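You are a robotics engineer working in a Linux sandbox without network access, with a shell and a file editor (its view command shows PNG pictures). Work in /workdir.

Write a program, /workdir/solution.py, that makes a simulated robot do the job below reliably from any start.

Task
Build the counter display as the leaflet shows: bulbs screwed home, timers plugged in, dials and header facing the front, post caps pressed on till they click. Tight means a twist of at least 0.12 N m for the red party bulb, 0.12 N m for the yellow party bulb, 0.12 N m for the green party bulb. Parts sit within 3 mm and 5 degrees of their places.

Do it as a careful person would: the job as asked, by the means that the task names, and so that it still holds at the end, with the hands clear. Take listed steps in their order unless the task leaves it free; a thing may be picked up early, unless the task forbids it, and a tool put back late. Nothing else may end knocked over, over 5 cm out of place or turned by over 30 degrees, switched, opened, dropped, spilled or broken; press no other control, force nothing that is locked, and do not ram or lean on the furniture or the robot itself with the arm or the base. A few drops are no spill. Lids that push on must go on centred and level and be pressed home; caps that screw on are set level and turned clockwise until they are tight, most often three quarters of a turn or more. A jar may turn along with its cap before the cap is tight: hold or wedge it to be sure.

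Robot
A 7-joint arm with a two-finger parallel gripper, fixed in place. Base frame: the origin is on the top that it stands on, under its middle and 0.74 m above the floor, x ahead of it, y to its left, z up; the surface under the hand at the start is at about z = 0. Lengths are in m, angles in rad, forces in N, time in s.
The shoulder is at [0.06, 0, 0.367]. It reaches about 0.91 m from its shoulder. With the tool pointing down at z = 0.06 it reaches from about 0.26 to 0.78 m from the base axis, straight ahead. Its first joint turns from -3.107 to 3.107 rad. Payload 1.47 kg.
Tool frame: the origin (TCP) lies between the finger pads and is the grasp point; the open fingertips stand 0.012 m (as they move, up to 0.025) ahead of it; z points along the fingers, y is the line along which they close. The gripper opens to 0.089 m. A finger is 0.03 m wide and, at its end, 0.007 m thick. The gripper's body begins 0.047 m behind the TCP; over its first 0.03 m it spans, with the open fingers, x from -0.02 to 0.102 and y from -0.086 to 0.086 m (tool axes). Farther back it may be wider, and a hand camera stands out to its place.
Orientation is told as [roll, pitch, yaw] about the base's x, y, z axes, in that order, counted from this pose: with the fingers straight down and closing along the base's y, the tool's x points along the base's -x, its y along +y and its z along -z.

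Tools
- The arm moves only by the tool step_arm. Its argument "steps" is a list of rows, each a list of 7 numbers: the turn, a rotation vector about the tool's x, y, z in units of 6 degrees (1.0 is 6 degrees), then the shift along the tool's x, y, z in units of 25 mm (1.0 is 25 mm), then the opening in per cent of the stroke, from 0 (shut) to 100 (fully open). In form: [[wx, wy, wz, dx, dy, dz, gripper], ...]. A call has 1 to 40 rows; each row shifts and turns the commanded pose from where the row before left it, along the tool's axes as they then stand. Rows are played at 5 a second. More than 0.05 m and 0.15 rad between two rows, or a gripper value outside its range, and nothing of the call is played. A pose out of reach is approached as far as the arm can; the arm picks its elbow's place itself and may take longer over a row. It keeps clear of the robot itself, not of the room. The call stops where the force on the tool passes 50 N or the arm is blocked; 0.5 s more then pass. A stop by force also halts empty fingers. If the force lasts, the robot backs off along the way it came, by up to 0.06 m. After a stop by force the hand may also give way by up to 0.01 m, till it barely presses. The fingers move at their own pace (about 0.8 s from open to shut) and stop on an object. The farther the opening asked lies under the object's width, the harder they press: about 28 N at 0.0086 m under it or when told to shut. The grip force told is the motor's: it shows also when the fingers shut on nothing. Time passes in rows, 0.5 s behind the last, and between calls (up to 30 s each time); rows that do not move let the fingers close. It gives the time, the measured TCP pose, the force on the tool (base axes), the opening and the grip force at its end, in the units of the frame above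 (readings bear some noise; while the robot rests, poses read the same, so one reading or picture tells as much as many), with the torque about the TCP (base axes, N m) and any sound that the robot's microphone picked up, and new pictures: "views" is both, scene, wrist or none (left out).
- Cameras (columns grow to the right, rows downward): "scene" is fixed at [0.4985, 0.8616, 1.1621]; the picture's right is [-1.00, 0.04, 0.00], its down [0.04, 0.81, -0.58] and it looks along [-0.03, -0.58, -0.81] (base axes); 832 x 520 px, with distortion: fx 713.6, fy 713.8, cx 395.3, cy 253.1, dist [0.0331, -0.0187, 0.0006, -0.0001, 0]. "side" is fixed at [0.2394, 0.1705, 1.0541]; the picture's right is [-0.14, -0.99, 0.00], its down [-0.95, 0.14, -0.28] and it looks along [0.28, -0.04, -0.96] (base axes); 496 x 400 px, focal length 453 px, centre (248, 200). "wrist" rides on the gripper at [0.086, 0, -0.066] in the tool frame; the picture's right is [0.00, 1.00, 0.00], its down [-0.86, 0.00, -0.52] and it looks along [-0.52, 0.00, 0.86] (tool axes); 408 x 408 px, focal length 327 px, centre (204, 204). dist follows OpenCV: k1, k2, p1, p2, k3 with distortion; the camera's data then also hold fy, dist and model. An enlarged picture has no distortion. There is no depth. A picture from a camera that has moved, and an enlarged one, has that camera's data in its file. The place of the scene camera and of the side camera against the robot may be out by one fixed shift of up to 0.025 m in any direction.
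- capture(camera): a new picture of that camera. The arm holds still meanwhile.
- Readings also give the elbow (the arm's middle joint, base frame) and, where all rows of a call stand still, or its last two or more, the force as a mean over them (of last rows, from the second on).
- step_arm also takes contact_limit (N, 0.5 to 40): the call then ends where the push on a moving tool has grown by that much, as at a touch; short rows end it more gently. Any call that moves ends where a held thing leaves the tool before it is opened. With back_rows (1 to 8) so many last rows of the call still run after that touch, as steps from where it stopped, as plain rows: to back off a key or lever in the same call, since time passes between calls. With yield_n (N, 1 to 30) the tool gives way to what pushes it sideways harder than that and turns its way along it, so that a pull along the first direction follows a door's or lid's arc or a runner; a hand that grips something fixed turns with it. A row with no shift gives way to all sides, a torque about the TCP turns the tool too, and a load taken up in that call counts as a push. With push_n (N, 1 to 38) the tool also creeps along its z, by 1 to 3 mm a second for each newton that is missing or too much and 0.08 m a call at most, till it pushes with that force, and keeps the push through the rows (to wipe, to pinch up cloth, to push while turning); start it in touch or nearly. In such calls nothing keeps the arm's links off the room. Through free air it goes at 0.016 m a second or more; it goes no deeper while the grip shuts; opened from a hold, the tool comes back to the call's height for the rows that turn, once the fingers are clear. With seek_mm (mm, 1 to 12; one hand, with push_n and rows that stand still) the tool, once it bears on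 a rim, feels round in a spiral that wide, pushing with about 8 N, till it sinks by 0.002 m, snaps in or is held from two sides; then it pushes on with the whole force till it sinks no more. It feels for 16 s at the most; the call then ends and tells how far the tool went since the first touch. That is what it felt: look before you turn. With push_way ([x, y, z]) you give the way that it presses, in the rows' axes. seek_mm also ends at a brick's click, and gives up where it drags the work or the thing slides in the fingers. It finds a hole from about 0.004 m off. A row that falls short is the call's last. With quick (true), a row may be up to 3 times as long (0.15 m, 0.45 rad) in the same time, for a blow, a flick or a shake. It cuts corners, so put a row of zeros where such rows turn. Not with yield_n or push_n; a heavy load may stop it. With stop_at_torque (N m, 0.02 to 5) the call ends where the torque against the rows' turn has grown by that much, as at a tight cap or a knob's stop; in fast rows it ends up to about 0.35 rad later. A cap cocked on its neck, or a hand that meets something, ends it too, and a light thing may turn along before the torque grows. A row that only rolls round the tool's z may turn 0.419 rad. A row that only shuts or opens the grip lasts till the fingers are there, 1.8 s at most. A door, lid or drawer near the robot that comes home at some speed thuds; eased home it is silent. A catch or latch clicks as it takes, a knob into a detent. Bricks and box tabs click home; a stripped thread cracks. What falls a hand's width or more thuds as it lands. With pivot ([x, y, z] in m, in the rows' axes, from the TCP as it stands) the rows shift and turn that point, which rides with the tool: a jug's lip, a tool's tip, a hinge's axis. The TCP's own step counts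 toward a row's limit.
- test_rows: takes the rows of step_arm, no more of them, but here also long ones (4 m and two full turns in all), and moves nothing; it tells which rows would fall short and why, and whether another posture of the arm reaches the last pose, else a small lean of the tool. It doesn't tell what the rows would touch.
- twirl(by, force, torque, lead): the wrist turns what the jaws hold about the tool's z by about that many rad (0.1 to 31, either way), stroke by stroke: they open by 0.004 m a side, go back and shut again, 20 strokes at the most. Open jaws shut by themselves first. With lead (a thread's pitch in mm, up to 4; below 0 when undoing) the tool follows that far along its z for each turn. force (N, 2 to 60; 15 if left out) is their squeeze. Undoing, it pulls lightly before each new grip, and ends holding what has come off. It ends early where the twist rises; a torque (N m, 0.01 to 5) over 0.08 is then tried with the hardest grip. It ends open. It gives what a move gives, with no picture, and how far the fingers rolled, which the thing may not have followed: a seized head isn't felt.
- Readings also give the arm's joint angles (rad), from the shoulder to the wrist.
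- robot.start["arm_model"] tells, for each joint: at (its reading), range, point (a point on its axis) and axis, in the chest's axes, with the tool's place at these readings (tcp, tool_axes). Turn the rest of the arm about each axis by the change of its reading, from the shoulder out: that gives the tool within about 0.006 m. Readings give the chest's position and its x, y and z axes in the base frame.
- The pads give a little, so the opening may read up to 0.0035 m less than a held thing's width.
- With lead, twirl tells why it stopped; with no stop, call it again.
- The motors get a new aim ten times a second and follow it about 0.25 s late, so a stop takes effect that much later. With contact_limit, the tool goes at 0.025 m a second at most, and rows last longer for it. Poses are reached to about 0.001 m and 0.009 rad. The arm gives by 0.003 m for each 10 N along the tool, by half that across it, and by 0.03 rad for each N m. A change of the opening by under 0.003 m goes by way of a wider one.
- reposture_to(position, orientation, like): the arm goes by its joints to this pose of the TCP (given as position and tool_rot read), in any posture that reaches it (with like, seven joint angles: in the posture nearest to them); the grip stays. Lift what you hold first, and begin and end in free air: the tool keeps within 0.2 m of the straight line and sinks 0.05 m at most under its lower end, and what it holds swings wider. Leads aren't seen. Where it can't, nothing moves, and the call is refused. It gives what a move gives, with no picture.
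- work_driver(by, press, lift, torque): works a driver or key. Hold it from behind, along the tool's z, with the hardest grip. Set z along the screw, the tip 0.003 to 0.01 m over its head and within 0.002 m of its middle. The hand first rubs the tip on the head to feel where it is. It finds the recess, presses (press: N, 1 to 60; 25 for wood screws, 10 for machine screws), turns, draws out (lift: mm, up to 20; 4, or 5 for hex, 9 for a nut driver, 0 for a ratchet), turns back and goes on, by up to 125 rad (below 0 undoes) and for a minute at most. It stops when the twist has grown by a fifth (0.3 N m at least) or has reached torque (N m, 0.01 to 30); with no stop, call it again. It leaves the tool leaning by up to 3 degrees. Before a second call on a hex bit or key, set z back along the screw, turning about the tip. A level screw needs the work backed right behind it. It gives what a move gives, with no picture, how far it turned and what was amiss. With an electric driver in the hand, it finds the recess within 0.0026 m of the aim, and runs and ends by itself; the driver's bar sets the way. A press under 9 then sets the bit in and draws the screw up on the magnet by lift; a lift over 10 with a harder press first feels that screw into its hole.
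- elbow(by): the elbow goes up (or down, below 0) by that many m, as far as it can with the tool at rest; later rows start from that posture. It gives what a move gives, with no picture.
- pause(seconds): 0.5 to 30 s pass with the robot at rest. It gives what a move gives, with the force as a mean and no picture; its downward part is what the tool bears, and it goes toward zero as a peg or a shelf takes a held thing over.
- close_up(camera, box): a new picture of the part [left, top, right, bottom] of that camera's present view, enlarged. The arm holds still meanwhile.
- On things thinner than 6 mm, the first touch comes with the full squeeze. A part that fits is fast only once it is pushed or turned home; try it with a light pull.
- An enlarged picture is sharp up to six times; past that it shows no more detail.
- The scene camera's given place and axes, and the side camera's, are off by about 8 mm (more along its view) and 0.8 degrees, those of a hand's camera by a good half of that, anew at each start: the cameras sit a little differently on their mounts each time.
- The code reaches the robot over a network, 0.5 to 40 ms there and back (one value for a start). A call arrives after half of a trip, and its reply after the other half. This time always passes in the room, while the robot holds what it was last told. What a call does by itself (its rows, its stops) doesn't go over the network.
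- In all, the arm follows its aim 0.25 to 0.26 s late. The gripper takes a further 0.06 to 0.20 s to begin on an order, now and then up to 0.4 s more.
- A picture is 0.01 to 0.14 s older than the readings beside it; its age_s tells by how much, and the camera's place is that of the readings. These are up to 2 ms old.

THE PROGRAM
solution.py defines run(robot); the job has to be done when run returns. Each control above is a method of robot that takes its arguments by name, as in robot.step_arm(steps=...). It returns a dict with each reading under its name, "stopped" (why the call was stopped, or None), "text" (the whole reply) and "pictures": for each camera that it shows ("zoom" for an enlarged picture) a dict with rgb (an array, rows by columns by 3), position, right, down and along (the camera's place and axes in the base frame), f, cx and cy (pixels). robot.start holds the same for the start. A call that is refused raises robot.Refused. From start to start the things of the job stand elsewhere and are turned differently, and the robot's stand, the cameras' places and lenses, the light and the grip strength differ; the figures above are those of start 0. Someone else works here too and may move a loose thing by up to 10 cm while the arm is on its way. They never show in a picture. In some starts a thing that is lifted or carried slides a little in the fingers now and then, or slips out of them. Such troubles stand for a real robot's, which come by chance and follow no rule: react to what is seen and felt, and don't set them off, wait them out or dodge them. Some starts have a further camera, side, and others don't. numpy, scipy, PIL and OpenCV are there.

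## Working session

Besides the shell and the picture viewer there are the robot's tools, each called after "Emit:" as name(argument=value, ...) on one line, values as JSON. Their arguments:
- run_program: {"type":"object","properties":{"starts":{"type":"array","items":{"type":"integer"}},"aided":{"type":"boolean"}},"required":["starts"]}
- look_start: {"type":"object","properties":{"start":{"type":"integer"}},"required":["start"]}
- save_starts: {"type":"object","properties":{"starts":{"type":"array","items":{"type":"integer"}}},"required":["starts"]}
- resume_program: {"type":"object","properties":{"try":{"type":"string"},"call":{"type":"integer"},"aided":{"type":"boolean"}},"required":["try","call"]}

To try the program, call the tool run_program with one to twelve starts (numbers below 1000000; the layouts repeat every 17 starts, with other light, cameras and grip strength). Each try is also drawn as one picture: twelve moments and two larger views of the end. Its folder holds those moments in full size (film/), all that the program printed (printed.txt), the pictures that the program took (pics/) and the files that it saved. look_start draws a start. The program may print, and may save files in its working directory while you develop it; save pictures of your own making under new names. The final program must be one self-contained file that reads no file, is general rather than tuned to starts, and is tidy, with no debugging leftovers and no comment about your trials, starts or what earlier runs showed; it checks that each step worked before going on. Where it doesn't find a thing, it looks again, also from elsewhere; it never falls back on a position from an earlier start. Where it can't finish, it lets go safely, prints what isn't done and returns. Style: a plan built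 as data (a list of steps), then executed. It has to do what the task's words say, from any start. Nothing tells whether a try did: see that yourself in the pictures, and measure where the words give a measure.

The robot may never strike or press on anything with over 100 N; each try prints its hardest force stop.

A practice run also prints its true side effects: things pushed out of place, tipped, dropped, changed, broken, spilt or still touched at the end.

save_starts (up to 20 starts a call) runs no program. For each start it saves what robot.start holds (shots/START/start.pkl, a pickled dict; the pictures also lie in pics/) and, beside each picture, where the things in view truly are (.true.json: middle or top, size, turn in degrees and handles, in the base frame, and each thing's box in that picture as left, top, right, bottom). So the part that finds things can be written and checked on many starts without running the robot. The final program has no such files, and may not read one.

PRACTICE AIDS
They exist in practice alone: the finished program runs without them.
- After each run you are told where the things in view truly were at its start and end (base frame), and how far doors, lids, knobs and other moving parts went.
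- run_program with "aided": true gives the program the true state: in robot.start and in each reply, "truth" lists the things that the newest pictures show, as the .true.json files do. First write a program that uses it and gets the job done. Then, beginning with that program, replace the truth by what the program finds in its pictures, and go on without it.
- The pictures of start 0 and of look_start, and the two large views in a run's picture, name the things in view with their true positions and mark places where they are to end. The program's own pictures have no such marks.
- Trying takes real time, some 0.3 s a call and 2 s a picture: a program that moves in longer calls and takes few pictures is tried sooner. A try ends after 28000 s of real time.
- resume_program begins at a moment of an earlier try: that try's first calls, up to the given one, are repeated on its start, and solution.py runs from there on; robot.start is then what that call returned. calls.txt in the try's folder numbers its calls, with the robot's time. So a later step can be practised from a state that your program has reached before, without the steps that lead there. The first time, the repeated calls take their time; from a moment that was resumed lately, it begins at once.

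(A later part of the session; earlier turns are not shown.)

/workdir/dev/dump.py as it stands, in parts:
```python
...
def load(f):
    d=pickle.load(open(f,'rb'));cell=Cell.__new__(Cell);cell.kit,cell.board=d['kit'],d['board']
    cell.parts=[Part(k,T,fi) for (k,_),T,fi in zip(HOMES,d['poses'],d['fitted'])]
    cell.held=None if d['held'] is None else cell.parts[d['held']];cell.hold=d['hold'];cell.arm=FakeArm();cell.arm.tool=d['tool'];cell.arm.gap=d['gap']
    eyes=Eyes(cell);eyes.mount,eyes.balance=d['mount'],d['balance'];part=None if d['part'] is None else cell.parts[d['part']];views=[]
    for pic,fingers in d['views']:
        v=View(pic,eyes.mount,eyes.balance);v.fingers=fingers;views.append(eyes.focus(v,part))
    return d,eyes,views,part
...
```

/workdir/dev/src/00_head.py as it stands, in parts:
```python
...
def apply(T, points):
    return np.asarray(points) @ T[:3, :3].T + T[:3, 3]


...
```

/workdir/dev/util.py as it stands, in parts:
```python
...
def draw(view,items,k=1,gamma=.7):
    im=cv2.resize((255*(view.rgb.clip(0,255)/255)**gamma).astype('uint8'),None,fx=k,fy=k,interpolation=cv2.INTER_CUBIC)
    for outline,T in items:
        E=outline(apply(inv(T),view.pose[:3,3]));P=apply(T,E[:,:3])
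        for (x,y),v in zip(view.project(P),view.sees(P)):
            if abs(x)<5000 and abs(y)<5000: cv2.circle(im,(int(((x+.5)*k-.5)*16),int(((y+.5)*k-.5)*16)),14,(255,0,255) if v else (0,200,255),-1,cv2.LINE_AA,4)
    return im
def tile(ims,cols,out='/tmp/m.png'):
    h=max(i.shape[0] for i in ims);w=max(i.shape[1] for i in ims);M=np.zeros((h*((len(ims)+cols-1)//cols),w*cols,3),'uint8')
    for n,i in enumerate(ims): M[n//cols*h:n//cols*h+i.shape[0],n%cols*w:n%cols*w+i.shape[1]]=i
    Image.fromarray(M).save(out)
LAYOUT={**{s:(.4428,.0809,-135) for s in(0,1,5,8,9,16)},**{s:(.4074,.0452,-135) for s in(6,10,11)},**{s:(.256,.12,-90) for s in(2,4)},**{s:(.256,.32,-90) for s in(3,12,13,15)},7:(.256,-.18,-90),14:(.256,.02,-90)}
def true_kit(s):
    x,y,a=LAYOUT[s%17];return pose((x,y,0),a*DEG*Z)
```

```bash
cd /workdir/dev/src && cat 80_build.py 90_main.py; cat ../aid.py ../ed.py ../brief.py ../dump.py ../util.py ../build.sh
```

```text
# ---------------------------------------------------------------- handling the parts

@dataclass
class Step:
    """Which kind of part goes where and how.  `mouth` is its pose in the kit frame as it enters its seat."""
    title: str
    kind: Kind
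    mouth: np.ndarray
    method: str
    part: Part = None


class Builder:
    HOVER, LIFT, APPROACH = 0.06, 0.04, 0.025

    def __init__(self, robot):
        self.arm = Arm(robot)
        self.cell = Cell(self.arm)
        self.eyes = Eyes(self.cell)
        self.grip = self.taken_from = None

    def perform(self, step):
        """Carries out a step, trying again when something goes wrong; True once it is seen to be done."""
        for _ in range(6):
            try:
                if not self.cell.held:
                    self.fetch(step)
                getattr(self, step.method)(step)
                return True
            except Trouble as trouble:
                print(f'{step.title}: {trouble}')
                if isinstance(trouble, Lost):
                    self.cell.held.pose = self.arm.tool @ self.cell.hold
                    self.cell.carry(None, None)
                    self.arm.width = 0.0
        return False

    # ------------------------------------------------------------ picking up

    def best_seat(self, step, part, hold, width):
        """The cheapest way to seat a part held like this: the cost, its pose at the mouth, and the leading corner."""
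        kind = step.kind
        ways = [(self.cell.kit @ step.mouth @ turn, corner) for turn in kind.alike for corner in kind.corners]
        paths = np.array([[mouth @ kind.entering(corner, 0, self.APPROACH), mouth @ kind.entering(corner, 0, -0.005),
                           raised(mouth, -kind.depth)] for mouth, corner in ways]) @ inv(hold)
        paths = np.concatenate([paths, paths[:, -1:] @ pose(-0.04 * Z)], axis=1)
        costs = self.cell.rate(paths, hand_balls(width + 0.008), self.cell.blocks(part))
        return costs.min(), *ways[costs.argmin()]

    def choose(self, step):
        """The part and the grip that suit both its present place and its seat best."""
        cell, options = self.cell, []
        for part in cell.parts:
            if part.kind is step.kind and not part.fitted:
                grips = part.kind.grips()
                tools = np.array([grip.on(part) for grip in grips])
                paths = np.stack([tools @ pose(-self.HOVER * Z), tools, raised(tools, self.LIFT)], axis=1)
                costs = cell.rate(paths, hand_balls(grips[0].opening), cell.blocks(part))
                options += [(cost + grip.cost, part, grip) for cost, grip in zip(costs, grips) if np.isfinite(cost)]
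        best = (np.inf, None, None)
        for cost, part, grip in sorted(options, key=lambda option: option[0]):
            if cost + 0.3 > best[0]:
                break
            seat_cost, mouth, _ = self.best_seat(step, part, inv(grip.tool), grip.width)
            if (cost + seat_cost < best[0] and self.arm.can_reach(grip.on(part))
                    and self.arm.can_reach(raised(mouth, -step.kind.depth) @ grip.tool)):
                best = (cost + seat_cost, part, grip)
        return best[1:]

    def fetch(self, step):
        arm, cell, eyes = self.arm, self.cell, self.eyes
        for _ in range(5):
            part, grip = self.choose(step)
            if part is None:
                for part in cell.parts:
                    if part.kind is step.kind and not part.fitted:
                        eyes.search(part)
                continue
            planned = part.pose
            cell.open_to(grip.opening)
            cell.travel(grip.on(part) @ pose(-self.HOVER * Z))
            if not eyes.spot(part, eyes.view()):
                eyes.search(part)
            elif np.all(np.less(apart(planned, part.pose), (0.004, 0.1))):
                return self.take(step, part, grip)
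        raise Trouble('it cannot be picked up')

    def take(self, step, part, grip):
        arm, target = self.arm, grip.on(part)
        if not arm.move(target @ pose(-0.05 * Z), target, pace=0.005, contact_limit=5):
            arm.glide(target @ pose(-self.HOVER * Z))
            raise Trouble('the hand met something on its way to the part')
        error = apply(inv(arm.tool), target[:3, 3]) * (1, 0, 1)
        arm.set_opening(0.0)
        if not 0.55 * grip.width < arm.gap < grip.width + 0.002 + 0.04 * abs(grip.roll):
            arm.set_opening(grip.opening)
            arm.glide(target @ pose(-self.HOVER * Z))
            raise Trouble('the fingers did not close on the part')
        step.part, self.grip, self.taken_from, arm.width = part, grip, part.pose, grip.width
        self.cell.carry(part, pose(error) @ inv(grip.tool))
        arm.glide(raised(arm.tool, self.LIFT), pace=0.008)

    # ------------------------------------------------------------ seating

    def put(self, *poses, **options):
        """Moves the held part through poses; True if nothing stopped it."""
        return self.arm.move(*(T @ inv(self.cell.hold) for T in poses), **options)

    def sunk(self, mouth):
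        return mouth[2, 3] - (self.arm.tool @ self.cell.hold)[2, 3]

    def line_up(self, step):
        """Brings the held part over its seat and looks at both; gives its pose at the mouth and the leading corner."""
        cell = self.cell
        for _ in range(3):
            hold, kit = cell.hold, cell.kit
            cost, mouth, corner = self.best_seat(step, cell.held, hold, self.grip.width)
            if not np.isfinite(cost):
                break
            cell.travel(mouth @ step.kind.entering(corner, 0, self.APPROACH) @ inv(hold))
            view = self.eyes.view()
            if not corner:
                self.eyes.check_hold(view)
            self.eyes.check_plinth(view)
            if np.all(np.less(apart(hold, cell.hold), (0.008, 0.06))):
                return cell.kit @ inv(kit) @ mouth, corner
        self.put_back()
        raise Trouble('it lies badly in the hand')

    def enter(self, step):
        """Lowers the held part into the mouth of its seat, feeling for it if need be."""
        mouth, _ = self.line_up(step)
        along = unit(np.cross(self.arm.tool[:3, 1], Z))
        for x, y in ((0, 0), (1, 0), (-1, 0), (0, 1), (0, -1), (2, 0), (-2, 0)):
            aim = pose(0.0018 * (x * along + y * np.cross(Z, along))) @ mouth
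            self.put(raised(aim, 0.007), pace=0.008)
            self.put(raised(aim, -step.kind.probe), pace=0.0015, contact_limit=max(4, step.kind.push / 2))
            if self.sunk(mouth) > 0.6 * step.kind.probe:
                return mouth
            self.put(raised(self.arm.tool @ self.cell.hold, 0.007))
        self.put(raised(mouth, self.APPROACH))
        raise Trouble('it does not find its seat')

    def push_home(self, step, mouth, slack=0.002):
        """Pushes the part down as far as it goes with the force that suits it."""
        arm, depth = self.arm, step.kind.depth
        if depth - self.sunk(mouth) > 0.015:
            arm.move(raised(arm.tool, self.sunk(mouth) - depth + 0.005), pace=0.005, contact_limit=step.kind.push)
        for _ in range(3):
            arm.move(raised(arm.tool, self.sunk(mouth) - depth - 0.012), pace=0.002, contact_limit=step.kind.push)
            if self.sunk(mouth) > depth - slack:
                break

    def let_go(self):
        arm, part = self.arm, self.cell.held
        part.pose = arm.tool @ self.cell.hold
        self.cell.carry(None, None)
        arm.set_opening(self.grip.width + 0.009)

    def withdraw(self, distance=0.055):
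        arm = self.arm
        goal = arm.tool @ pose(-distance * Z)
        arm.glide(goal, pace=0.015)
        if apart(arm.tool, goal)[0] > 0.004:
            arm.glide(goal, pace=0.015)

    def put_back(self):
        """Sets the held part down where it was taken from."""
        self.cell.travel(raised(self.taken_from, self.LIFT) @ inv(self.cell.hold))
        self.put(raised(self.taken_from, -0.01), pace=0.003, contact_limit=3)
        self.let_go()
        self.withdraw()

    def confirm(self, step, sunk=None):
        if not self.eyes.inspect(step.part, raised(self.cell.kit @ step.mouth, -(sunk or step.kind.depth))):
            raise Trouble('it does not sit in its place')
        step.part.fitted = True

    def press(self, point, force):
        """Presses on a point of the kit with the tips of the shut fingers."""
        arm, cell = self.arm, self.cell
        cell.open_to(0.0)
        leans = [spin(axis, lean) for axis in (X, Y) for lean in both_ways(0, 12, 24)]
        tools = np.array([cell.kit @ hand_pose(point, side) @ lean @ pose(-tip_reach(0) * Z)
                          for side in (0, np.pi) for lean in leans])
        costs = cell.rate(np.stack([raised(tools, 0.03), raised(tools, 0.016)], axis=1), hand_balls(0), cell.blocks())
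        tool = tools[np.argmin(costs + 3 * np.array([tilt_of(T @ DOWN) for T in tools]))]
        cell.travel(raised(tool, 0.03))
        arm.move(raised(tool, -0.01), pace=0.003, contact_limit=4)
        arm.move(raised(tool, -0.02), pace=0.001, contact_limit=force - 6)
        arm.glide(raised(tool, 0.05), pace=0.015)

    def screw_in(self, step):
        arm, kind = self.arm, step.kind
        mouth = self.enter(step)
        self.push_home(step, mouth)
        if tilt_of(arm.tool @ DOWN) > 1.5 * DEG:
            self.let_go()
            self.withdraw()
            self.cell.open_to(0.056)
            tools = np.array([hand_pose(apply(step.part.pose, kind.anchor) + 0.003 * Z, side)
                              for side in np.arange(12) * 30 * DEG])
            paths = np.stack([raised(tools, self.HOVER), tools], axis=1)
            tool = tools[self.cell.rate(paths, hand_balls(0.056), self.cell.blocks(step.part)).argmin()]
            self.cell.travel(raised(tool, self.HOVER))
            arm.picture()
            arm.glide(tool, pace=0.01)
        self.cell.carry(None, None)
        arm.width, tight = 0.0, False
        for _ in range(4):
            arm.note(arm.robot.twirl(by=25, force=15, torque=0.3, lead=3))
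            tight = 'rose to the torque' in str(arm.stopped)
            if tight:
                break
        arm.opening = arm.gap
        step.part.pose = raised(mouth, -kind.SCREWED)
        self.withdraw()
        if not tight:
            raise Trouble('it does not get tight')
        self.confirm(step, kind.SCREWED)

    def slot_in(self, step):
        self.push_home(step, self.enter(step))
        self.let_go()
        self.withdraw()
        self.confirm(step)

    def click_in(self, step):
        """Seats a part that clicks home; what the grip does not manage, the fingertips do from above."""
        kind, self.arm.clicked = step.kind, False
        mouth = self.enter(step)
        self.push_home(step, mouth, slack=0.008)
        self.let_go()
        self.withdraw()
        if not self.arm.clicked:
            self.press(apply(raised(step.mouth, -kind.depth), kind.BUTTON), kind.PRESS)
            self.cell.open_to(0.06)
        step.part.pose = raised(mouth, -kind.depth)
        self.confirm(step)
        if not self.arm.clicked:
            print(f'{step.title}: it sits home, but no click was heard')

    def slide_in(self, step):
        """Hooks one lower corner of a card into its groove, brings it up to the groove's end, levels it and lowers it."""
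        arm, kind = self.arm, step.kind
        mouth, corner = self.line_up(step)

        def hang(inset, height, slope=1.0, **options):
            return self.put(pose(aside * mouth[:3, 1]) @ mouth @ kind.entering(corner, inset, height, slope), **options)

        def corner_place():
            x, _, z = apply(inv(mouth) @ arm.tool @ self.cell.hold, corner * kind.HALF * X)
            return kind.HALF - corner * x, z

        height = -kind.HOOK
        for aside in (0, 0.001, -0.001, 0):
            hang(0.004, 0.008, pace=0.008)
            if hang(0.004, height, pace=0.0015, contact_limit=3.5):
                break
        else:
            height = corner_place()[1] + 0.004
            hang(0.004, height)
        if not hang(-0.007, height, pace=0.0007, contact_limit=1.5):
            inset = corner_place()[0] + 0.0007
            hang(inset, height, 0, turn=kind.SLOPE / 10, contact_limit=4)
            if hang(inset, max(-0.02, 0.003 - kind.depth), 0, pace=0.002, contact_limit=4) or self.sunk(mouth) > 0:
                self.push_home(step, mouth)
                self.let_go()
                self.withdraw()
                return self.confirm(step)
        arm.glide(raised(arm.tool, 0.03), pace=0.008)
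        self.put_back()
        raise Trouble('it does not find its groove')


# ---------------------------------------------------------------- the job

BULBS = {'red': Bulb(RED), 'yellow': Bulb(YELLOW), 'green': Bulb(GREEN)}
TICKETS = {'red': Ticket(RED), 'yellow': Ticket(YELLOW), 'green': Ticket(GREEN)}
TIMER, POST, HEADER, CAP = Timer(), Post(), Header(BLUE), Cap(ORANGE)
SIDES = ('left', 'right')
POST_TOP = PLINTH_TOP + Post.LENGTH

# The places that the kit board has for its parts; they only tell where to look first.
HOMES = ([(BULBS[colour], pose((0.245, y, BOARD_TOP))) for colour, y in zip(BULBS, (0.16, -0.02, 0.07))]
         + [(TIMER, pose((0.36, y, BOARD_TOP + 0.003))) for y in (0.015, 0.145)]
         + [(TICKETS[colour], pose((-0.245, y, BOARD_TOP))) for colour, y in zip(TICKETS, (0.115, 0.185, 0.045))]
         + [(POST, pose((-0.325, y, BOARD_TOP))) for y in (0.03, 0.13)]
         + [(HEADER, pose((-0.395, 0.09, BOARD_TOP), np.pi / 2 * Z))]
         + [(CAP, pose((x, -0.045, BOARD_TOP))) for x in (-0.31, -0.24)])


def make_plan():
    """The leaflet's steps in their order."""
    return ([Step(f'screw in the {colour} bulb', BULBS[colour], pose(top), 'screw_in')
             for colour, top in zip(BULBS, LAMPS)]
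            + [Step(f'plug in the {side} timer', TIMER, pose(top), 'click_in') for side, top in zip(SIDES, OUTLETS)]
            + [Step(f'slot in the {colour} ticket', TICKETS[colour], pose(top), 'slide_in')
               for colour, top in zip(TICKETS, SLOTS)]
            + [Step(f'stand up the {side} post', POST, pose(top) @ turn, 'slot_in')
               for side, top, turn in zip(SIDES, SLEEVES, turns(2))]
            + [Step('slide in the header', HEADER, pose((0, SLEEVES[0][1], POST_TOP)), 'slide_in')]
            + [Step(f'press on the {side} cap', CAP, pose((*top[:2], POST_TOP)), 'click_in')
               for side, top in zip(SIDES, SLEEVES)])


def run(robot):
    plan, builder = make_plan(), Builder(robot)
    builder.eyes.survey(HOMES)
    for step in plan:
        if not builder.perform(step):
            break


import pickle,time,traceback
np.set_printoptions(suppress=True,precision=1,linewidth=170)
LAY=[(.4428,.0809,-135),(.4074,.0452,-135),(.256,.12,-90),(.256,.32,-90),(.256,-.18,-90),(.256,.02,-90)]
NAMES={**{k:c+' party bulb' for c,k in BULBS.items()},**{k:c+' price ticket' for c,k in TICKETS.items()},TIMER:'dial timer',POST:'grooved post',HEADER:'header board',CAP:'post cap'}
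MID={Bulb:.0392,Timer:.028,Ticket:.018,Post:.0885,Header:.065,Cap:.009}
MAXCALLS,MAXREAL=650,2000
class Runaway(Exception): pass
def ticket_no(tag):
    import os
    for i in range(99):
        try: os.mkdir('/tmp/var_%s_%d'%(tag,i));return i
        except FileExistsError: pass
class Spy:
    """Logs what truly happens."""
    def __init__(self,robot):
        self._r=robot;self.start=robot.start;self.Refused=robot.Refused;self.n=0;self.things=[dict(t) for t in robot.start.get('truth',[])];self.rel=None;self.time=0;self.builder=None;self.t0=time.time();self.pics=0
    def __getattr__(self,name):
        f=getattr(self._r,name)
        def call(**kw):
            if self.n>MAXCALLS or time.time()-self.t0>MAXREAL: raise Runaway()
            self.n+=1;self.pics+=name in('capture','close_up')
            try: r=f(**kw)
            except self.Refused as e: print('  ~refused',self.n,name,str(e)[:200]);raise
            self.watch(name,r);return r
        return call
    def kit(self,p): 
        K=self.builder.cell.board;return (1000*apply(inv(K),p)).round() if K is not None else p
    def watch(self,name,r):
        self.time=r.get('time',self.time)
        if r.get('heard'): print('  ~heard',self.n,name,r['heard'])
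        if r.get('stopped') and 'as much as was asked' not in r['stopped'] and 'torque asked' not in r['stopped']: print('  ~stopped',self.n,name,r['stopped'][:150])
        if 'truth' not in r: return
        cell=self.builder.cell;arm=cell.arm
        tool=pose(r['position'], Rotation.from_euler('xyz', r['tool_rot']).as_rotvec()) @ DOWN if 'position' in r else arm.tool
        held=cell.held;used=set()
        if held is None: self.rel=None
        for t in r['truth']:
            same=[(norm(np.subtract(o['centre'],t['centre'])),i) for i,o in enumerate(self.things) if o['name']==t['name'] and i not in used]
            rel=apply(inv(tool),t['centre'])
            inhand=held is not None and NAMES[held.kind]==t['name'] and norm(rel-apply(cell.hold,MID[type(held.kind)]*Z))<0.035
            if inhand and self.rel is not None: i=self.rel[0]
            else:
                same=[x for x in same if self.rel is None or x[1]!=self.rel[0]] or same
                if not same or (min(same)[0]>0.03 and len([o for o in self.things if o['name']==t['name']])<sum(NAMES[k]==t['name'] for k,_ in HOMES)): self.things.append(dict(t));used.add(len(self.things)-1);continue
                i=min(same)[1]
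            used.add(i);o=self.things[i];d=norm(np.subtract(o['centre'],t['centre']))
            if inhand:
                if self.rel is None: self.rel=(i,rel)
                if norm(rel-self.rel[1])>0.0025: print('  ~slide',self.n,name,t['name'],(1000*(rel-self.rel[1])).round(1),'tilt',t['tilt']);self.rel=(i,rel)
            elif (d>0.0045 or abs(t['tilt']-o['tilt'])>3) and name!='twirl': print('  ~moved',self.n,name,'t=%.0f'%self.time,t['name'],self.kit(o['centre']),'->',self.kit(t['centre']),'yaw',o['yaw'],t['yaw'],'tilt',t['tilt'],'tcp',self.kit(tool[:3,3]))
            self.things[i]=dict(t)
    def off(self,part,goal):
        c=apply(goal,MID[type(part.kind)]*Z);t=min([t for t in self.things if t['name']==NAMES[part.kind]],key=lambda t:norm(c-t['centre']));return 1000*self.builder.cell.kit[:3,:3].T@(t['centre']-c)
    def err(self,part):
        c=apply(part.pose,MID[type(part.kind)]*Z);ts=[t for t in self.things if t['name']==NAMES[part.kind]]
        if not ts: return ''
        t=min(ts,key=lambda t:norm(c-t['centre']));yaw=np.arctan2(part.pose[1,0],part.pose[0,0])
        per=2*np.pi/len(part.kind.alike);dy=(yaw-t['yaw']*DEG+per/2)%per-per/2
        return 'err %s yaw %s tilt %.1f/%d'%(1000*self.builder.cell.kit[:3,:3].T@(c-t['centre']),'-' if isinstance(part.kind,Bulb) else round(dy/DEG),tilt_of(part.pose)/DEG,t['tilt'])
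def wrap_method(cls,name,after):
    f=getattr(cls,name)
    def g(self,*a,**k):
        r=f(self,*a,**k);after(self,r,*a);return r
    setattr(cls,name,g)
SPY=None;LAST={};DUMP=[]
_fit=fit
def fit(*a,**k):
    LAST['fit']=r=_fit(*a,**k);return r
_View=View.__init__
def _vi(self,picture,*a):
    _View(self,picture,*a);self.n=SPY.n if SPY else 0;self.picture=picture
View.__init__=_vi
def dump(tag,eyes,views,part):
    cell=eyes.cell;ix=lambda p:None if p is None else cell.parts.index(p)
    pickle.dump(dict(tag=tag,views=[(v.picture,v.fingers) for v in views],mount=eyes.mount,balance=eyes.balance,kit=cell.kit,board=cell.board,poses=[p.pose for p in cell.parts],fitted=[p.fitted for p in cell.parts],part=ix(part),held=ix(cell.held),hold=cell.hold,tool=cell.arm.tool,gap=cell.arm.gap,truth=[dict(t) for t in SPY.things]),open('d%04d_%s%s.pkl'%(views[0].n,tag,'' if part is None else ix(part)),'wb'))
_spot=Eyes.spot
def spot(self,part,view):
    dump('spot',self,[view],part);t=time.process_time();r=_spot(self,part,view);q=settle(view,part.kind,part.pose,0)[1]
    print(' spot',view.n,NAMES[part.kind],r,SPY.err(part),'sup %.2f n %d'%(q.support,q.count),'cpu %.1f'%(time.process_time()-t));return r
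Eyes.spot=spot
_view=Eyes.view
def view_(self,box=None):
    v=_view(self,box);DUMP.append(v);del DUMP[:-4];return v
Eyes.view=view_
_ch=Eyes.check_hold
def ch(self,r):
    h=self.cell.hold;_ch(self,r);cell=self.cell;h2=cell.hold;cell.hold=h;dump('hold',self,[v for v in DUMP if v.n>=r.n],cell.held);cell.hold=h2
    cell.held.pose=self.arm.tool@cell.hold
    print(' hold',r.n,'foot shift',1000*(cell.hold-h)[:3,3],'turn',turn_of(cell.hold@inv(h))/DEG,SPY.err(cell.held),'sup %.2f n %d'%(LAST['fit'].support,LAST['fit'].count));return r
Eyes.check_hold=ch
_cp=Eyes.check_plinth
def cp(self,view):
    k=self.cell.kit;_cp(self,view);d=1000*(inv(k)@self.cell.kit)[:2,3]
    if norm(d)>0.5 or LAST['fit'].support<0.5: print('  plinth',d,'sup %.2f n %d'%(LAST['fit'].support,LAST['fit'].count))
Eyes.check_plinth=cp
wrap_method(Builder,'choose',lambda s,r,step:print(' choose',SPY.n,None if r[0] is None else 'lean %d roll %d'%(round(tilt_of(r[1].tool@DOWN)/DEG),round(r[1].roll/DEG))))
wrap_method(Builder,'push_home',lambda s,r,step,mouth:print(' sunk',SPY.n,'%.1f of %.1f'%(1000*s.sunk(mouth),1000*step.kind.depth)))
_mis=misplacement
_insp=Eyes.inspect
def insp(self,part,goal):
    n=SPY.n;r=_insp(self,part,goal);vs=[v for v in DUMP if v.n>n];dump('confirm',self,vs,part);print(' confirm',SPY.n,r,'views',len(vs),'%.2f'%LAST.pop('mis',9),SPY.err(part),'true off',SPY.off(part,goal),'sup %.2f n %d'%(LAST['fit'].support,LAST['fit'].count));return r
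Eyes.inspect=insp
def misplacement(*a):
    LAST['mis']=r=_mis(*a);return r
_put=Builder.put
def put(self,*a,**k):
    r=_put(self,*a,**k)
    if not r: print('  touch',SPY.n,'foot',1000*apply(inv(self.cell.kit),(self.arm.tool@self.cell.hold)[:3,3]),'goal',1000*apply(inv(self.cell.kit),a[-1][:3,3]),'F',self.arm.force)
    return r
Builder.put=put
wrap_method(Eyes,'align',lambda s,r,views:len(views)==6 and print(' align',len(views),'sup %.2f n %d'%(r.support,r.count),'kit',1000*s.cell.kit[:2,3],'%.2f'%(np.arctan2(s.cell.kit[1,0],s.cell.kit[0,0])/DEG),'mount',1000*s.mount[:3,3],1000*turn_of(s.mount)))
def setup(robot):
    global SPY
    SPY=Spy(robot);SPY.builder=b=Builder(SPY);return b
def run(robot):
    builder=setup(robot);plan=make_plan();bad=[]
    try:
        builder.eyes.survey(HOMES)
        for step in plan:
            if ONLY and not any(w in step.title for w in ONLY): continue
            print('==',step.title,'call',SPY.n,'t=%.0f'%SPY.time)
            if not builder.perform(step):
                bad.append(step.title)
                if builder.cell.held: builder.put_back()
    except Exception as e: traceback.print_exc(file=__import__('sys').stdout,limit=-3);bad.append(repr(e))
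    print(' '*2900+'NOT DONE',bad,'real',round(time.time()-SPY.t0),'cpu',round(time.process_time()),'pics',SPY.pics)
ONLY=()
def sub(f,a,b,n=1):
    f={'0':'00_head','1':'10_kin','2':'20_arm','3':'30_vision','4':'40_kit','5':'50_parts','6':'60_cell','7':'70_eyes','8':'80_build','9':'90_main'}.get(f,f)
    f='/workdir/dev/aid.py' if f=='aid' else '/workdir/dev/src/%s.py'%f
    s=open(f).read(); assert a in s,(f,a); open(f,'w').write(s.replace(a,b,n))
def cut(f,a,b,new):
    """replace from a up to (not including) b"""
    f={'0':'00_head','1':'10_kin','2':'20_arm','3':'30_vision','4':'40_kit','5':'50_parts','6':'60_cell','7':'70_eyes','8':'80_build','9':'90_main'}.get(f,f)
    f='/workdir/dev/aid.py' if f=='aid' else '/workdir/dev/src/%s.py'%f
    s=open(f).read(); i=s.index(a); j=s.index(b,i) if b else len(s); open(f,'w').write(s[:i]+new+s[j:])
"""compact view of a run's log: only what is out of the ordinary"""
import sys,re,glob
import numpy as np
def vec(l,key):
    m=re.search(key+r' \[([^\]]*)\]',l);return np.array(m.group(1).split(),float) if m else np.zeros(3)
for r in sys.argv[1:]:
  for d in sorted(glob.glob('/workdir/runs/%03d_start%s'%(int(r.split(':')[0]),(r+':*').split(':')[1]))):
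    print('#####',d);head=None;began=False;pend=[]
    for l in open(d+'/printed.txt'):
        l=re.sub(r' +',' ',l.rstrip());s=l.strip()
        if not s: continue
        if s.startswith('=='): head=s;began=True;continue
        w=s.split()[0];show=True
        if w=='spot': show=' False ' in s or (np.abs(vec(s,'err')).max()>(2 if began else 5))
        elif w=='hold': show=np.abs(vec(s,'err')).max()>1.5 or np.abs(vec(s,'shift')).max()>2.5 or np.abs(vec(s,'turn')).max()>3
        elif w=='confirm': show=' False ' in s or 'views 1' not in s or float(s.split()[5])>0.7 or np.abs(vec(s,'true off')).max()>1.5
        elif w=='choose': show='None' in s
        elif w=='sunk': a=s.split();show=abs(float(a[2])-float(a[4]))>(5 if a[4]=='19.0' else 2)
        elif w=='plinth': show=np.abs(vec(s,'plinth')).max()>1.3
        elif w=='~heard': show='snap' not in s
        elif w=='align': show=float(s.split()[3])<0.85
        elif w=='touch': show=not(head and ('ticket' in head or 'header' in head) and abs((vec(s,'foot')-vec(s,'goal'))[2])<0.9 and 2.5<abs((vec(s,'foot')-vec(s,'goal'))[0])<10)
        if show:
            if head: print(head);head=None
            print(l[:175])
from util import *
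class FakeArm: pass
def load(f):
    d=pickle.load(open(f,'rb'));cell=Cell.__new__(Cell);cell.kit,cell.board=d['kit'],d['board']
    cell.parts=[Part(k,T,fi) for (k,_),T,fi in zip(HOMES,d['poses'],d['fitted'])]
    cell.held=None if d['held'] is None else cell.parts[d['held']];cell.hold=d['hold'];cell.arm=FakeArm();cell.arm.tool=d['tool'];cell.arm.gap=d['gap']
    eyes=Eyes(cell);eyes.mount,eyes.balance=d['mount'],d['balance'];part=None if d['part'] is None else cell.parts[d['part']];views=[]
    for pic,fingers in d['views']:
        v=View(pic,eyes.mount,eyes.balance);v.fingers=fingers;views.append(eyes.focus(v,part))
    return d,eyes,views,part
NAMES={**{k:c+' party bulb' for c,k in BULBS.items()},**{k:c+' price ticket' for c,k in TICKETS.items()},TIMER:'dial timer',POST:'grooved post',HEADER:'header board',CAP:'post cap'}
MID={Bulb:.0392,Timer:.028,Ticket:.018,Post:.0885,Header:.065,Cap:.009}
def truth(d,part,T=None):
    T=part.pose if T is None else T;c=apply(T,MID[type(part.kind)]*Z)
    t=min([t for t in d['truth'] if t['name']==NAMES[part.kind]],key=lambda t:norm(c-t['centre']))
    return t,pose(t['centre'],t['yaw']*DEG*Z)@pose(-MID[type(part.kind)]*Z)
def err(d,part,T=None):
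    T=part.pose if T is None else T;t,G=truth(d,part,T);c=apply(T,MID[type(part.kind)]*Z)
    return 'err(own) %s turn %s tilt/%d'%(1000*G[:3,:3].T@(c-t['centre']),turn_of(inv(G)@T)/DEG,t['tilt'])
import sys,pickle,time,json,glob; sys.path.insert(0,'/workdir')
from solution import *
from PIL import Image
np.set_printoptions(suppress=True,precision=2,linewidth=170)
def draw(view,items,k=1,gamma=.7):
    im=cv2.resize((255*(view.rgb.clip(0,255)/255)**gamma).astype('uint8'),None,fx=k,fy=k,interpolation=cv2.INTER_CUBIC)
    for outline,T in items:
        E=outline(apply(inv(T),view.pose[:3,3]));P=apply(T,E[:,:3])
        for (x,y),v in zip(view.project(P),view.sees(P)):
            if abs(x)<5000 and abs(y)<5000: cv2.circle(im,(int(((x+.5)*k-.5)*16),int(((y+.5)*k-.5)*16)),14,(255,0,255) if v else (0,200,255),-1,cv2.LINE_AA,4)
    return im
def tile(ims,cols,out='/tmp/m.png'):
    h=max(i.shape[0] for i in ims);w=max(i.shape[1] for i in ims);M=np.zeros((h*((len(ims)+cols-1)//cols),w*cols,3),'uint8')
    for n,i in enumerate(ims): M[n//cols*h:n//cols*h+i.shape[0],n%cols*w:n%cols*w+i.shape[1]]=i
    Image.fromarray(M).save(out)
LAYOUT={**{s:(.4428,.0809,-135) for s in(0,1,5,8,9,16)},**{s:(.4074,.0452,-135) for s in(6,10,11)},**{s:(.256,.12,-90) for s in(2,4)},**{s:(.256,.32,-90) for s in(3,12,13,15)},7:(.256,-.18,-90),14:(.256,.02,-90)}
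def true_kit(s):
    x,y,a=LAYOUT[s%17];return pose((x,y,0),a*DEG*Z)
#!/bin/bash
# build.sh [experiment.py]: concatenates the sources (and an experiment that overrides run) into solution.py
cd /workdir; cat dev/src/*.py $@ > solution.py; python3 -m pyflakes solution.py 2>/dev/null; python3 -c "import ast;ast.parse(open('solution.py').read())"
```

```bash
cd /workdir && bash dev/build.sh && cat > /tmp/lay.py <<'E'
import sys; sys.path.insert(0,'/workdir/dev')
from util import *
for s in list(range(17))+[20,21,30,31,37]:
    th={}
    for f in glob.glob(f'/workdir/shots/{s}/**/*.true.json',recursive=True):
        j=json.load(open(f))
        for t in (j if isinstance(j,list) else j.get('things',j)):
            th[(t['name'],tuple(t['centre']))]=t
    K=true_kit(s);out=[]
    for (n,c),t in sorted(th.items()):
        if any(w in n for w in('bulb','timer','cap')):
            p=1000*apply(inv(K),c);y=(t['yaw']-LAYOUT[s%17][2]+180)%360-180
            out.append('%s(%d,%d,%d)%s%s'%(n.split()[0][0]+n.split()[-1][0],*p,'' if 'bulb' in n else ' y%d'%y,' T%d'%t['tilt'] if t['tilt']>1 else ''))
    print(s,LAYOUT[s%17],' '.join(out))
E
python3 /tmp/lay.py; ls shots/3 shots/3/pics; nproc; free -g
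```

```text
0 (0.4428, 0.0809, -135) dt(360,15,40) y0 dt(360,145,40) y0 gb(245,70,48) pc(-239,-44,18) y0 pc(-309,-44,18) y0 rb(265,165,48) yb(245,-19,48)
1 (0.4428, 0.0809, -135) dt(360,15,40) y0 dt(360,145,40) y0 gb(245,70,48) pc(-227,-28,18) y132 pc(-309,-44,18) y0 rb(263,171,48) yb(245,-19,48)
2 (0.256, 0.12, -90) dt(360,14,40) y0 dt(375,138,40) y45 gb(245,69,48) pc(-255,-49,18) y96 pc(-310,-44,18) y0 rb(264,168,48) yb(245,-20,48)
3 (0.256, 0.32, -90) dt(288,-2,35) y-144 T90 dt(351,141,40) y102 gb(245,69,48) pc(-240,-44,18) y0 pc(-310,-44,18) y0 rb(252,179,48) yb(240,-20,48) T11
4 (0.256, 0.12, -90) dt(360,14,40) y0 dt(333,133,36) y-99 T23 gb(245,69,48) pc(-323,-37,18) y165 pc(-222,-35,18) y-21 rb(245,159,48) yb(245,-20,48)
5 (0.4428, 0.0809, -135) dt(360,15,40) y0 dt(360,145,40) y0 gb(245,70,48) pc(-239,-44,18) y0 pc(-309,-45,18) y0 rb(266,166,48) yb(245,-19,48)
6 (0.4074, 0.0452, -135) dt(360,14,40) y0 dt(355,152,40) y146 gb(245,70,48) pc(-230,-35,18) y95 pc(-309,-44,18) y0 rb(245,159,48) yb(245,-19,48)
7 (0.256, -0.18, -90) dt(360,14,40) y0 dt(360,144,40) y0 gb(245,69,48) pc(-240,-44,18) y0 pc(-310,-44,18) y0 rb(245,159,48) yb(262,-2,48)
8 (0.4428, 0.0809, -135) dt(368,19,38) y85 T24 dt(360,145,40) y0 gb(245,70,48) pc(-239,-44,18) y0 pc(-309,-44,18) y0 rb(230,179,48) yb(230,-4,48)
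9 (0.4428, 0.0809, -135) dt(360,15,40) y0 dt(360,145,40) y0 gb(245,70,48) pc(-246,-26,18) y-4 pc(-309,-44,18) y0 rb(245,160,48) yb(245,-19,48)
10 (0.4074, 0.0452, -135) dt(360,14,40) y0 dt(353,155,40) y-32 gb(245,70,48) pc(-239,-45,18) y0 pc(-309,-44,18) y0 rb(234,174,48) T7 yb(245,-19,48)
11 (0.4074, 0.0452, -135) dt(360,14,40) y0 dt(361,146,38) y-85 T24 gb(225,64,48) pc(-239,-45,18) y0 pc(-309,-44,18) y0 rb(245,159,48) yb(245,-19,48)
12 (0.256, 0.32, -90) dt(319,24,35) y-153 T24 dt(348,153,40) y-167 gb(245,69,48) pc(-240,-44,18) y0 pc(-310,-44,18) y0 rb(245,159,48) yb(245,-20,48)
13 (0.256, 0.32, -90) dt(320,26,35) y-91 T24 dt(337,152,36) y114 T23 gb(225,65,48) pc(-310,-44,18) y0 pc(-222,-29,18) y170 rb(238,179,48) yb(245,-20,48)
14 (0.256, 0.02, -90) dt(360,14,40) y0 dt(360,144,40) y0 gb(264,55,48) pc(-240,-44,18) y0 pc(-316,-24,18) y-27 rb(261,175,48) yb(245,-20,48)
15 (0.256, 0.32, -90) dt(336,18,38) y85 T6 dt(335,147,35) y128 T24 gb(245,69,48) pc(-296,-56,18) y-119 pc(-240,-44,18) y0 rb(245,159,48) yb(245,-20,48)
16 (0.4428, 0.0809, -135) dt(360,15,40) y0 dt(342,149,40) y-3 gb(245,70,48) pc(-239,-44,18) y0 pc(-325,-26,18) y125 rb(245,160,48) yb(223,-21,48)
20 (0.256, 0.32, -90) dt(288,-2,35) y-144 T90 dt(351,141,40) y102 gb(245,69,48) pc(-240,-44,18) y0 pc(-310,-44,18) y0 rb(252,179,48) yb(240,-20,48) T11
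21 (0.256, 0.12, -90) dt(360,14,40) y0 dt(333,133,36) y-99 T23 gb(245,69,48) pc(-323,-37,18) y165 pc(-222,-35,18) y-21 rb(245,159,48) yb(245,-20,48)
30 (0.256, 0.32, -90) dt(320,26,35) y-91 T24 dt(337,152,36) y114 T23 gb(225,65,48) pc(-310,-44,18) y0 pc(-222,-29,18) y170 rb(238,179,48) yb(245,-20,48)
31 (0.256, 0.02, -90) dt(360,14,40) y0 dt(360,144,40) y0 gb(264,55,48) pc(-240,-44,18) y0 pc(-316,-24,18) y-27 rb(261,175,48) yb(245,-20,48)
37 (0.256, 0.32, -90) dt(288,-2,35) y-144 T90 dt(351,141,40) y102 gb(245,69,48) pc(-240,-44,18) y0 pc(-310,-44,18) y0 rb(252,179,48) yb(240,-20,48) T11
shots/3:
pics
start.pkl

shots/3/pics:
000_scene.json
000_scene.png
000_scene.true.json
000_side.json
000_side.png
000_side.true.json
000_wrist.json
000_wrist.png
000_wrist.true.json
2
               total        used        free      shared  buff/cache   available
Mem:               3           0           3           0           0           3
Swap:              0           0           0
```

```bash
cd /workdir && ls runs/017_start3/*.pkl | head -30 | xargs -n1 basename | tr '\n' ' '; cat > /tmp/a.py <<'E'
import sys; sys.path.insert(0,'/workdir/dev')
from dump import *
ims=[]
for f in ['runs/017_start3/d0005_spot3.pkl','runs/017_start2/d0005_spot3.pkl','runs/017_start14/d0005_spot3.pkl']:
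    f=(glob.glob('/workdir/'+f) or sorted(glob.glob('/workdir/'+f.replace('d0005','d00*'))))[0]
    d,e,vs,p=load(f); ims.append(draw(vs[0],[],k=1.5,gamma=1))
tile(ims,3)
E
python3 /tmp/a.py
```

```text
d0005_spot0.pkl d0005_spot1.pkl d0005_spot2.pkl d0005_spot3.pkl d0005_spot4.pkl d0013_spot10.pkl d0013_spot11.pkl d0013_spot12.pkl d0013_spot5.pkl d0013_spot6.pkl d0013_spot7.pkl d0013_spot8.pkl d0013_spot9.pkl d0018_spot0.pkl d0022_spot0.pkl d0028_hold0.pkl d0032_hold0.pkl d0036_hold0.pkl d0051_confirm0.pkl d0056_spot1.pkl d0060_spot1.pkl d0066_spot1.pkl d0072_spot1.pkl d0078_spot1.pkl d0084_spot1.pkl d0090_spot1.pkl d0097_spot2.pkl d0101_spot2.pkl d0107_hold2.pkl d0116_confirm2.pkl 
```

View /tmp/m.png

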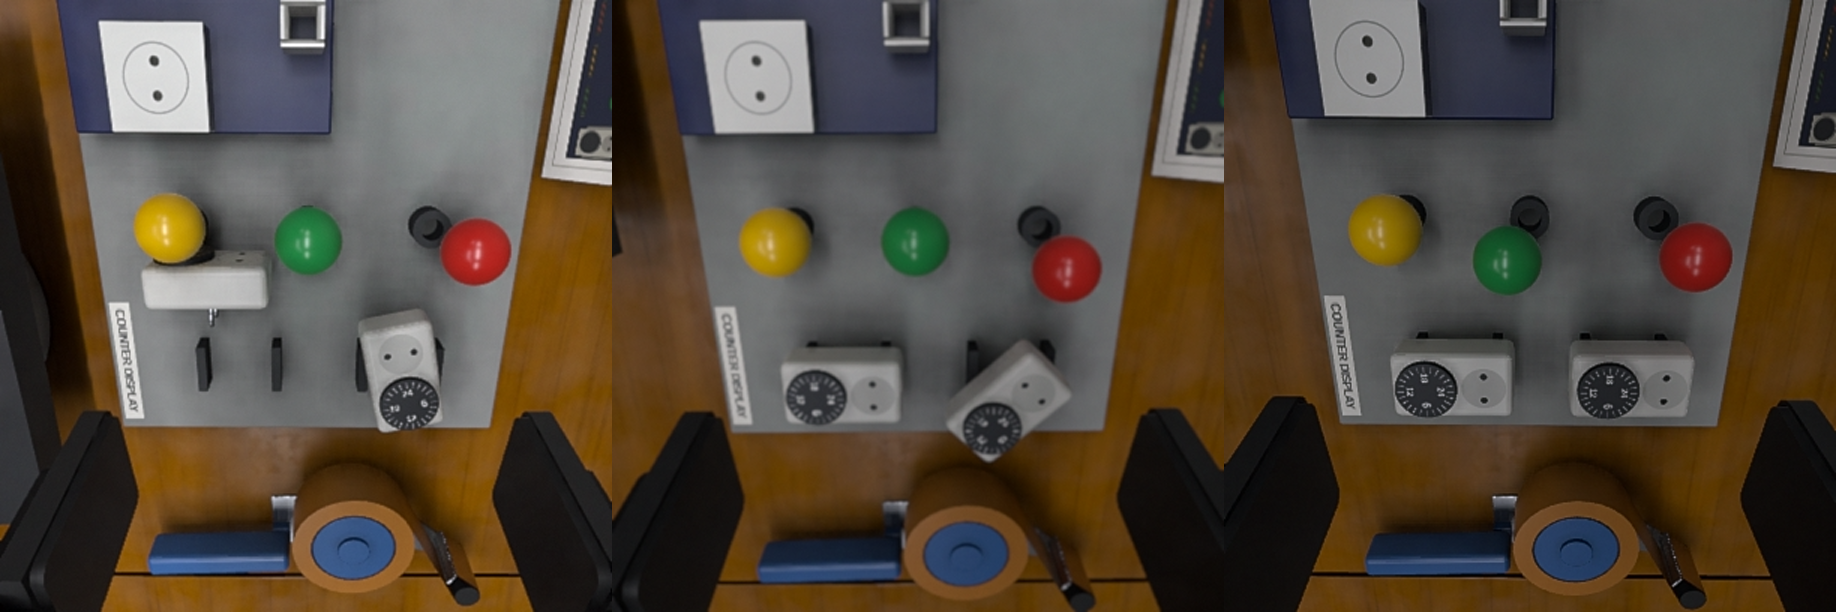

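```bash
cd /workdir && cat > /tmp/lay.py <<'E'
import sys; sys.path.insert(0,'/workdir/dev')
from util import *
for s in list(range(17)):
    th={}
    for f in glob.glob(f'/workdir/shots/{s}/**/*.true.json',recursive=True):
        j=json.load(open(f))
        for t in (j if isinstance(j,list) else j.get('things',j)):
            th[(t['name'],tuple(t['centre']))]=t
    K=true_kit(s);out=[]
    for (n,c),t in sorted(th.items()):
        if not any(w in n for w in('bulb','timer','cap','ticket','post','header')):
            p=1000*apply(inv(K),c);y=(t['yaw']-LAYOUT[s%17][2]+180)%360-180
            out.append('%s(%d,%d,%d|%s y%d)'%(n,*p,','.join(str(int(1000*x)) for x in t['size']),y))
    if s in(0,1,2,3,6,7,14): print(s,' '.join(out))
print(t)
E
python3 /tmp/lay.py; python3 - <<'E'
import json
j=json.load(open('/workdir/shots/3/pics/000_scene.true.json'))
for t in (j if isinstance(j,list) else j.get('things',j)):
    if 'timer' in t['name']: print(t)
E
```

```text
0 blue tape gun(536,75,29|307,125,58 y92) display kit board(0,70,19|860,330,37 y0) display plinth(0,0,40|360,170,61 y0)
1 display kit board(0,70,19|860,330,37 y0) display leaflet(0,340,133|420,193,265 y0) display plinth(0,0,40|360,170,61 y0)
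2 display kit board(0,70,19|860,330,37 y0) display leaflet(0,339,133|420,193,265 y0) display plinth(0,0,40|360,170,61 y0)
3 display plinth(0,0,40|360,170,61 y0)
6 display kit board(0,69,19|860,330,37 y0) display leaflet(0,339,133|420,193,265 y0) display plinth(0,0,40|360,170,61 y0)
7 display kit board(0,70,19|860,330,37 y0) display leaflet(0,340,133|420,193,265 y0) display plinth(0,0,40|360,170,61 y0)
14 display leaflet(0,339,133|420,193,265 y0) label feeder(-544,13,38|120,118,75 y0) shipping label(-545,-12,75|76,114,0 y0)
{'name': 'yellow price ticket', 'centre': [0.747, 0.123, 0.027], 'size': [0.05, 0.003, 0.036], 'yaw': -135.0, 'tilt': 0, 'foot_top_z': [0.009, 0.045], 'box': [219, 281, 249, 314]}
{'name': 'dial timer', 'centre': [0.254, 0.032, 0.035], 'size': [0.052, 0.088, 0.056], 'yaw': 126.0, 'tilt': 90, 'foot_top_z': [0.009, 0.061], 'box': [450, 160, 492, 196]}
{'name': 'dial timer', 'centre': [0.398, -0.031, 0.04], 'size': [0.052, 0.088, 0.056], 'yaw': 12.0, 'tilt': 0, 'foot_top_z': [0.012, 0.068], 'box': [409, 120, 440, 155]}
```

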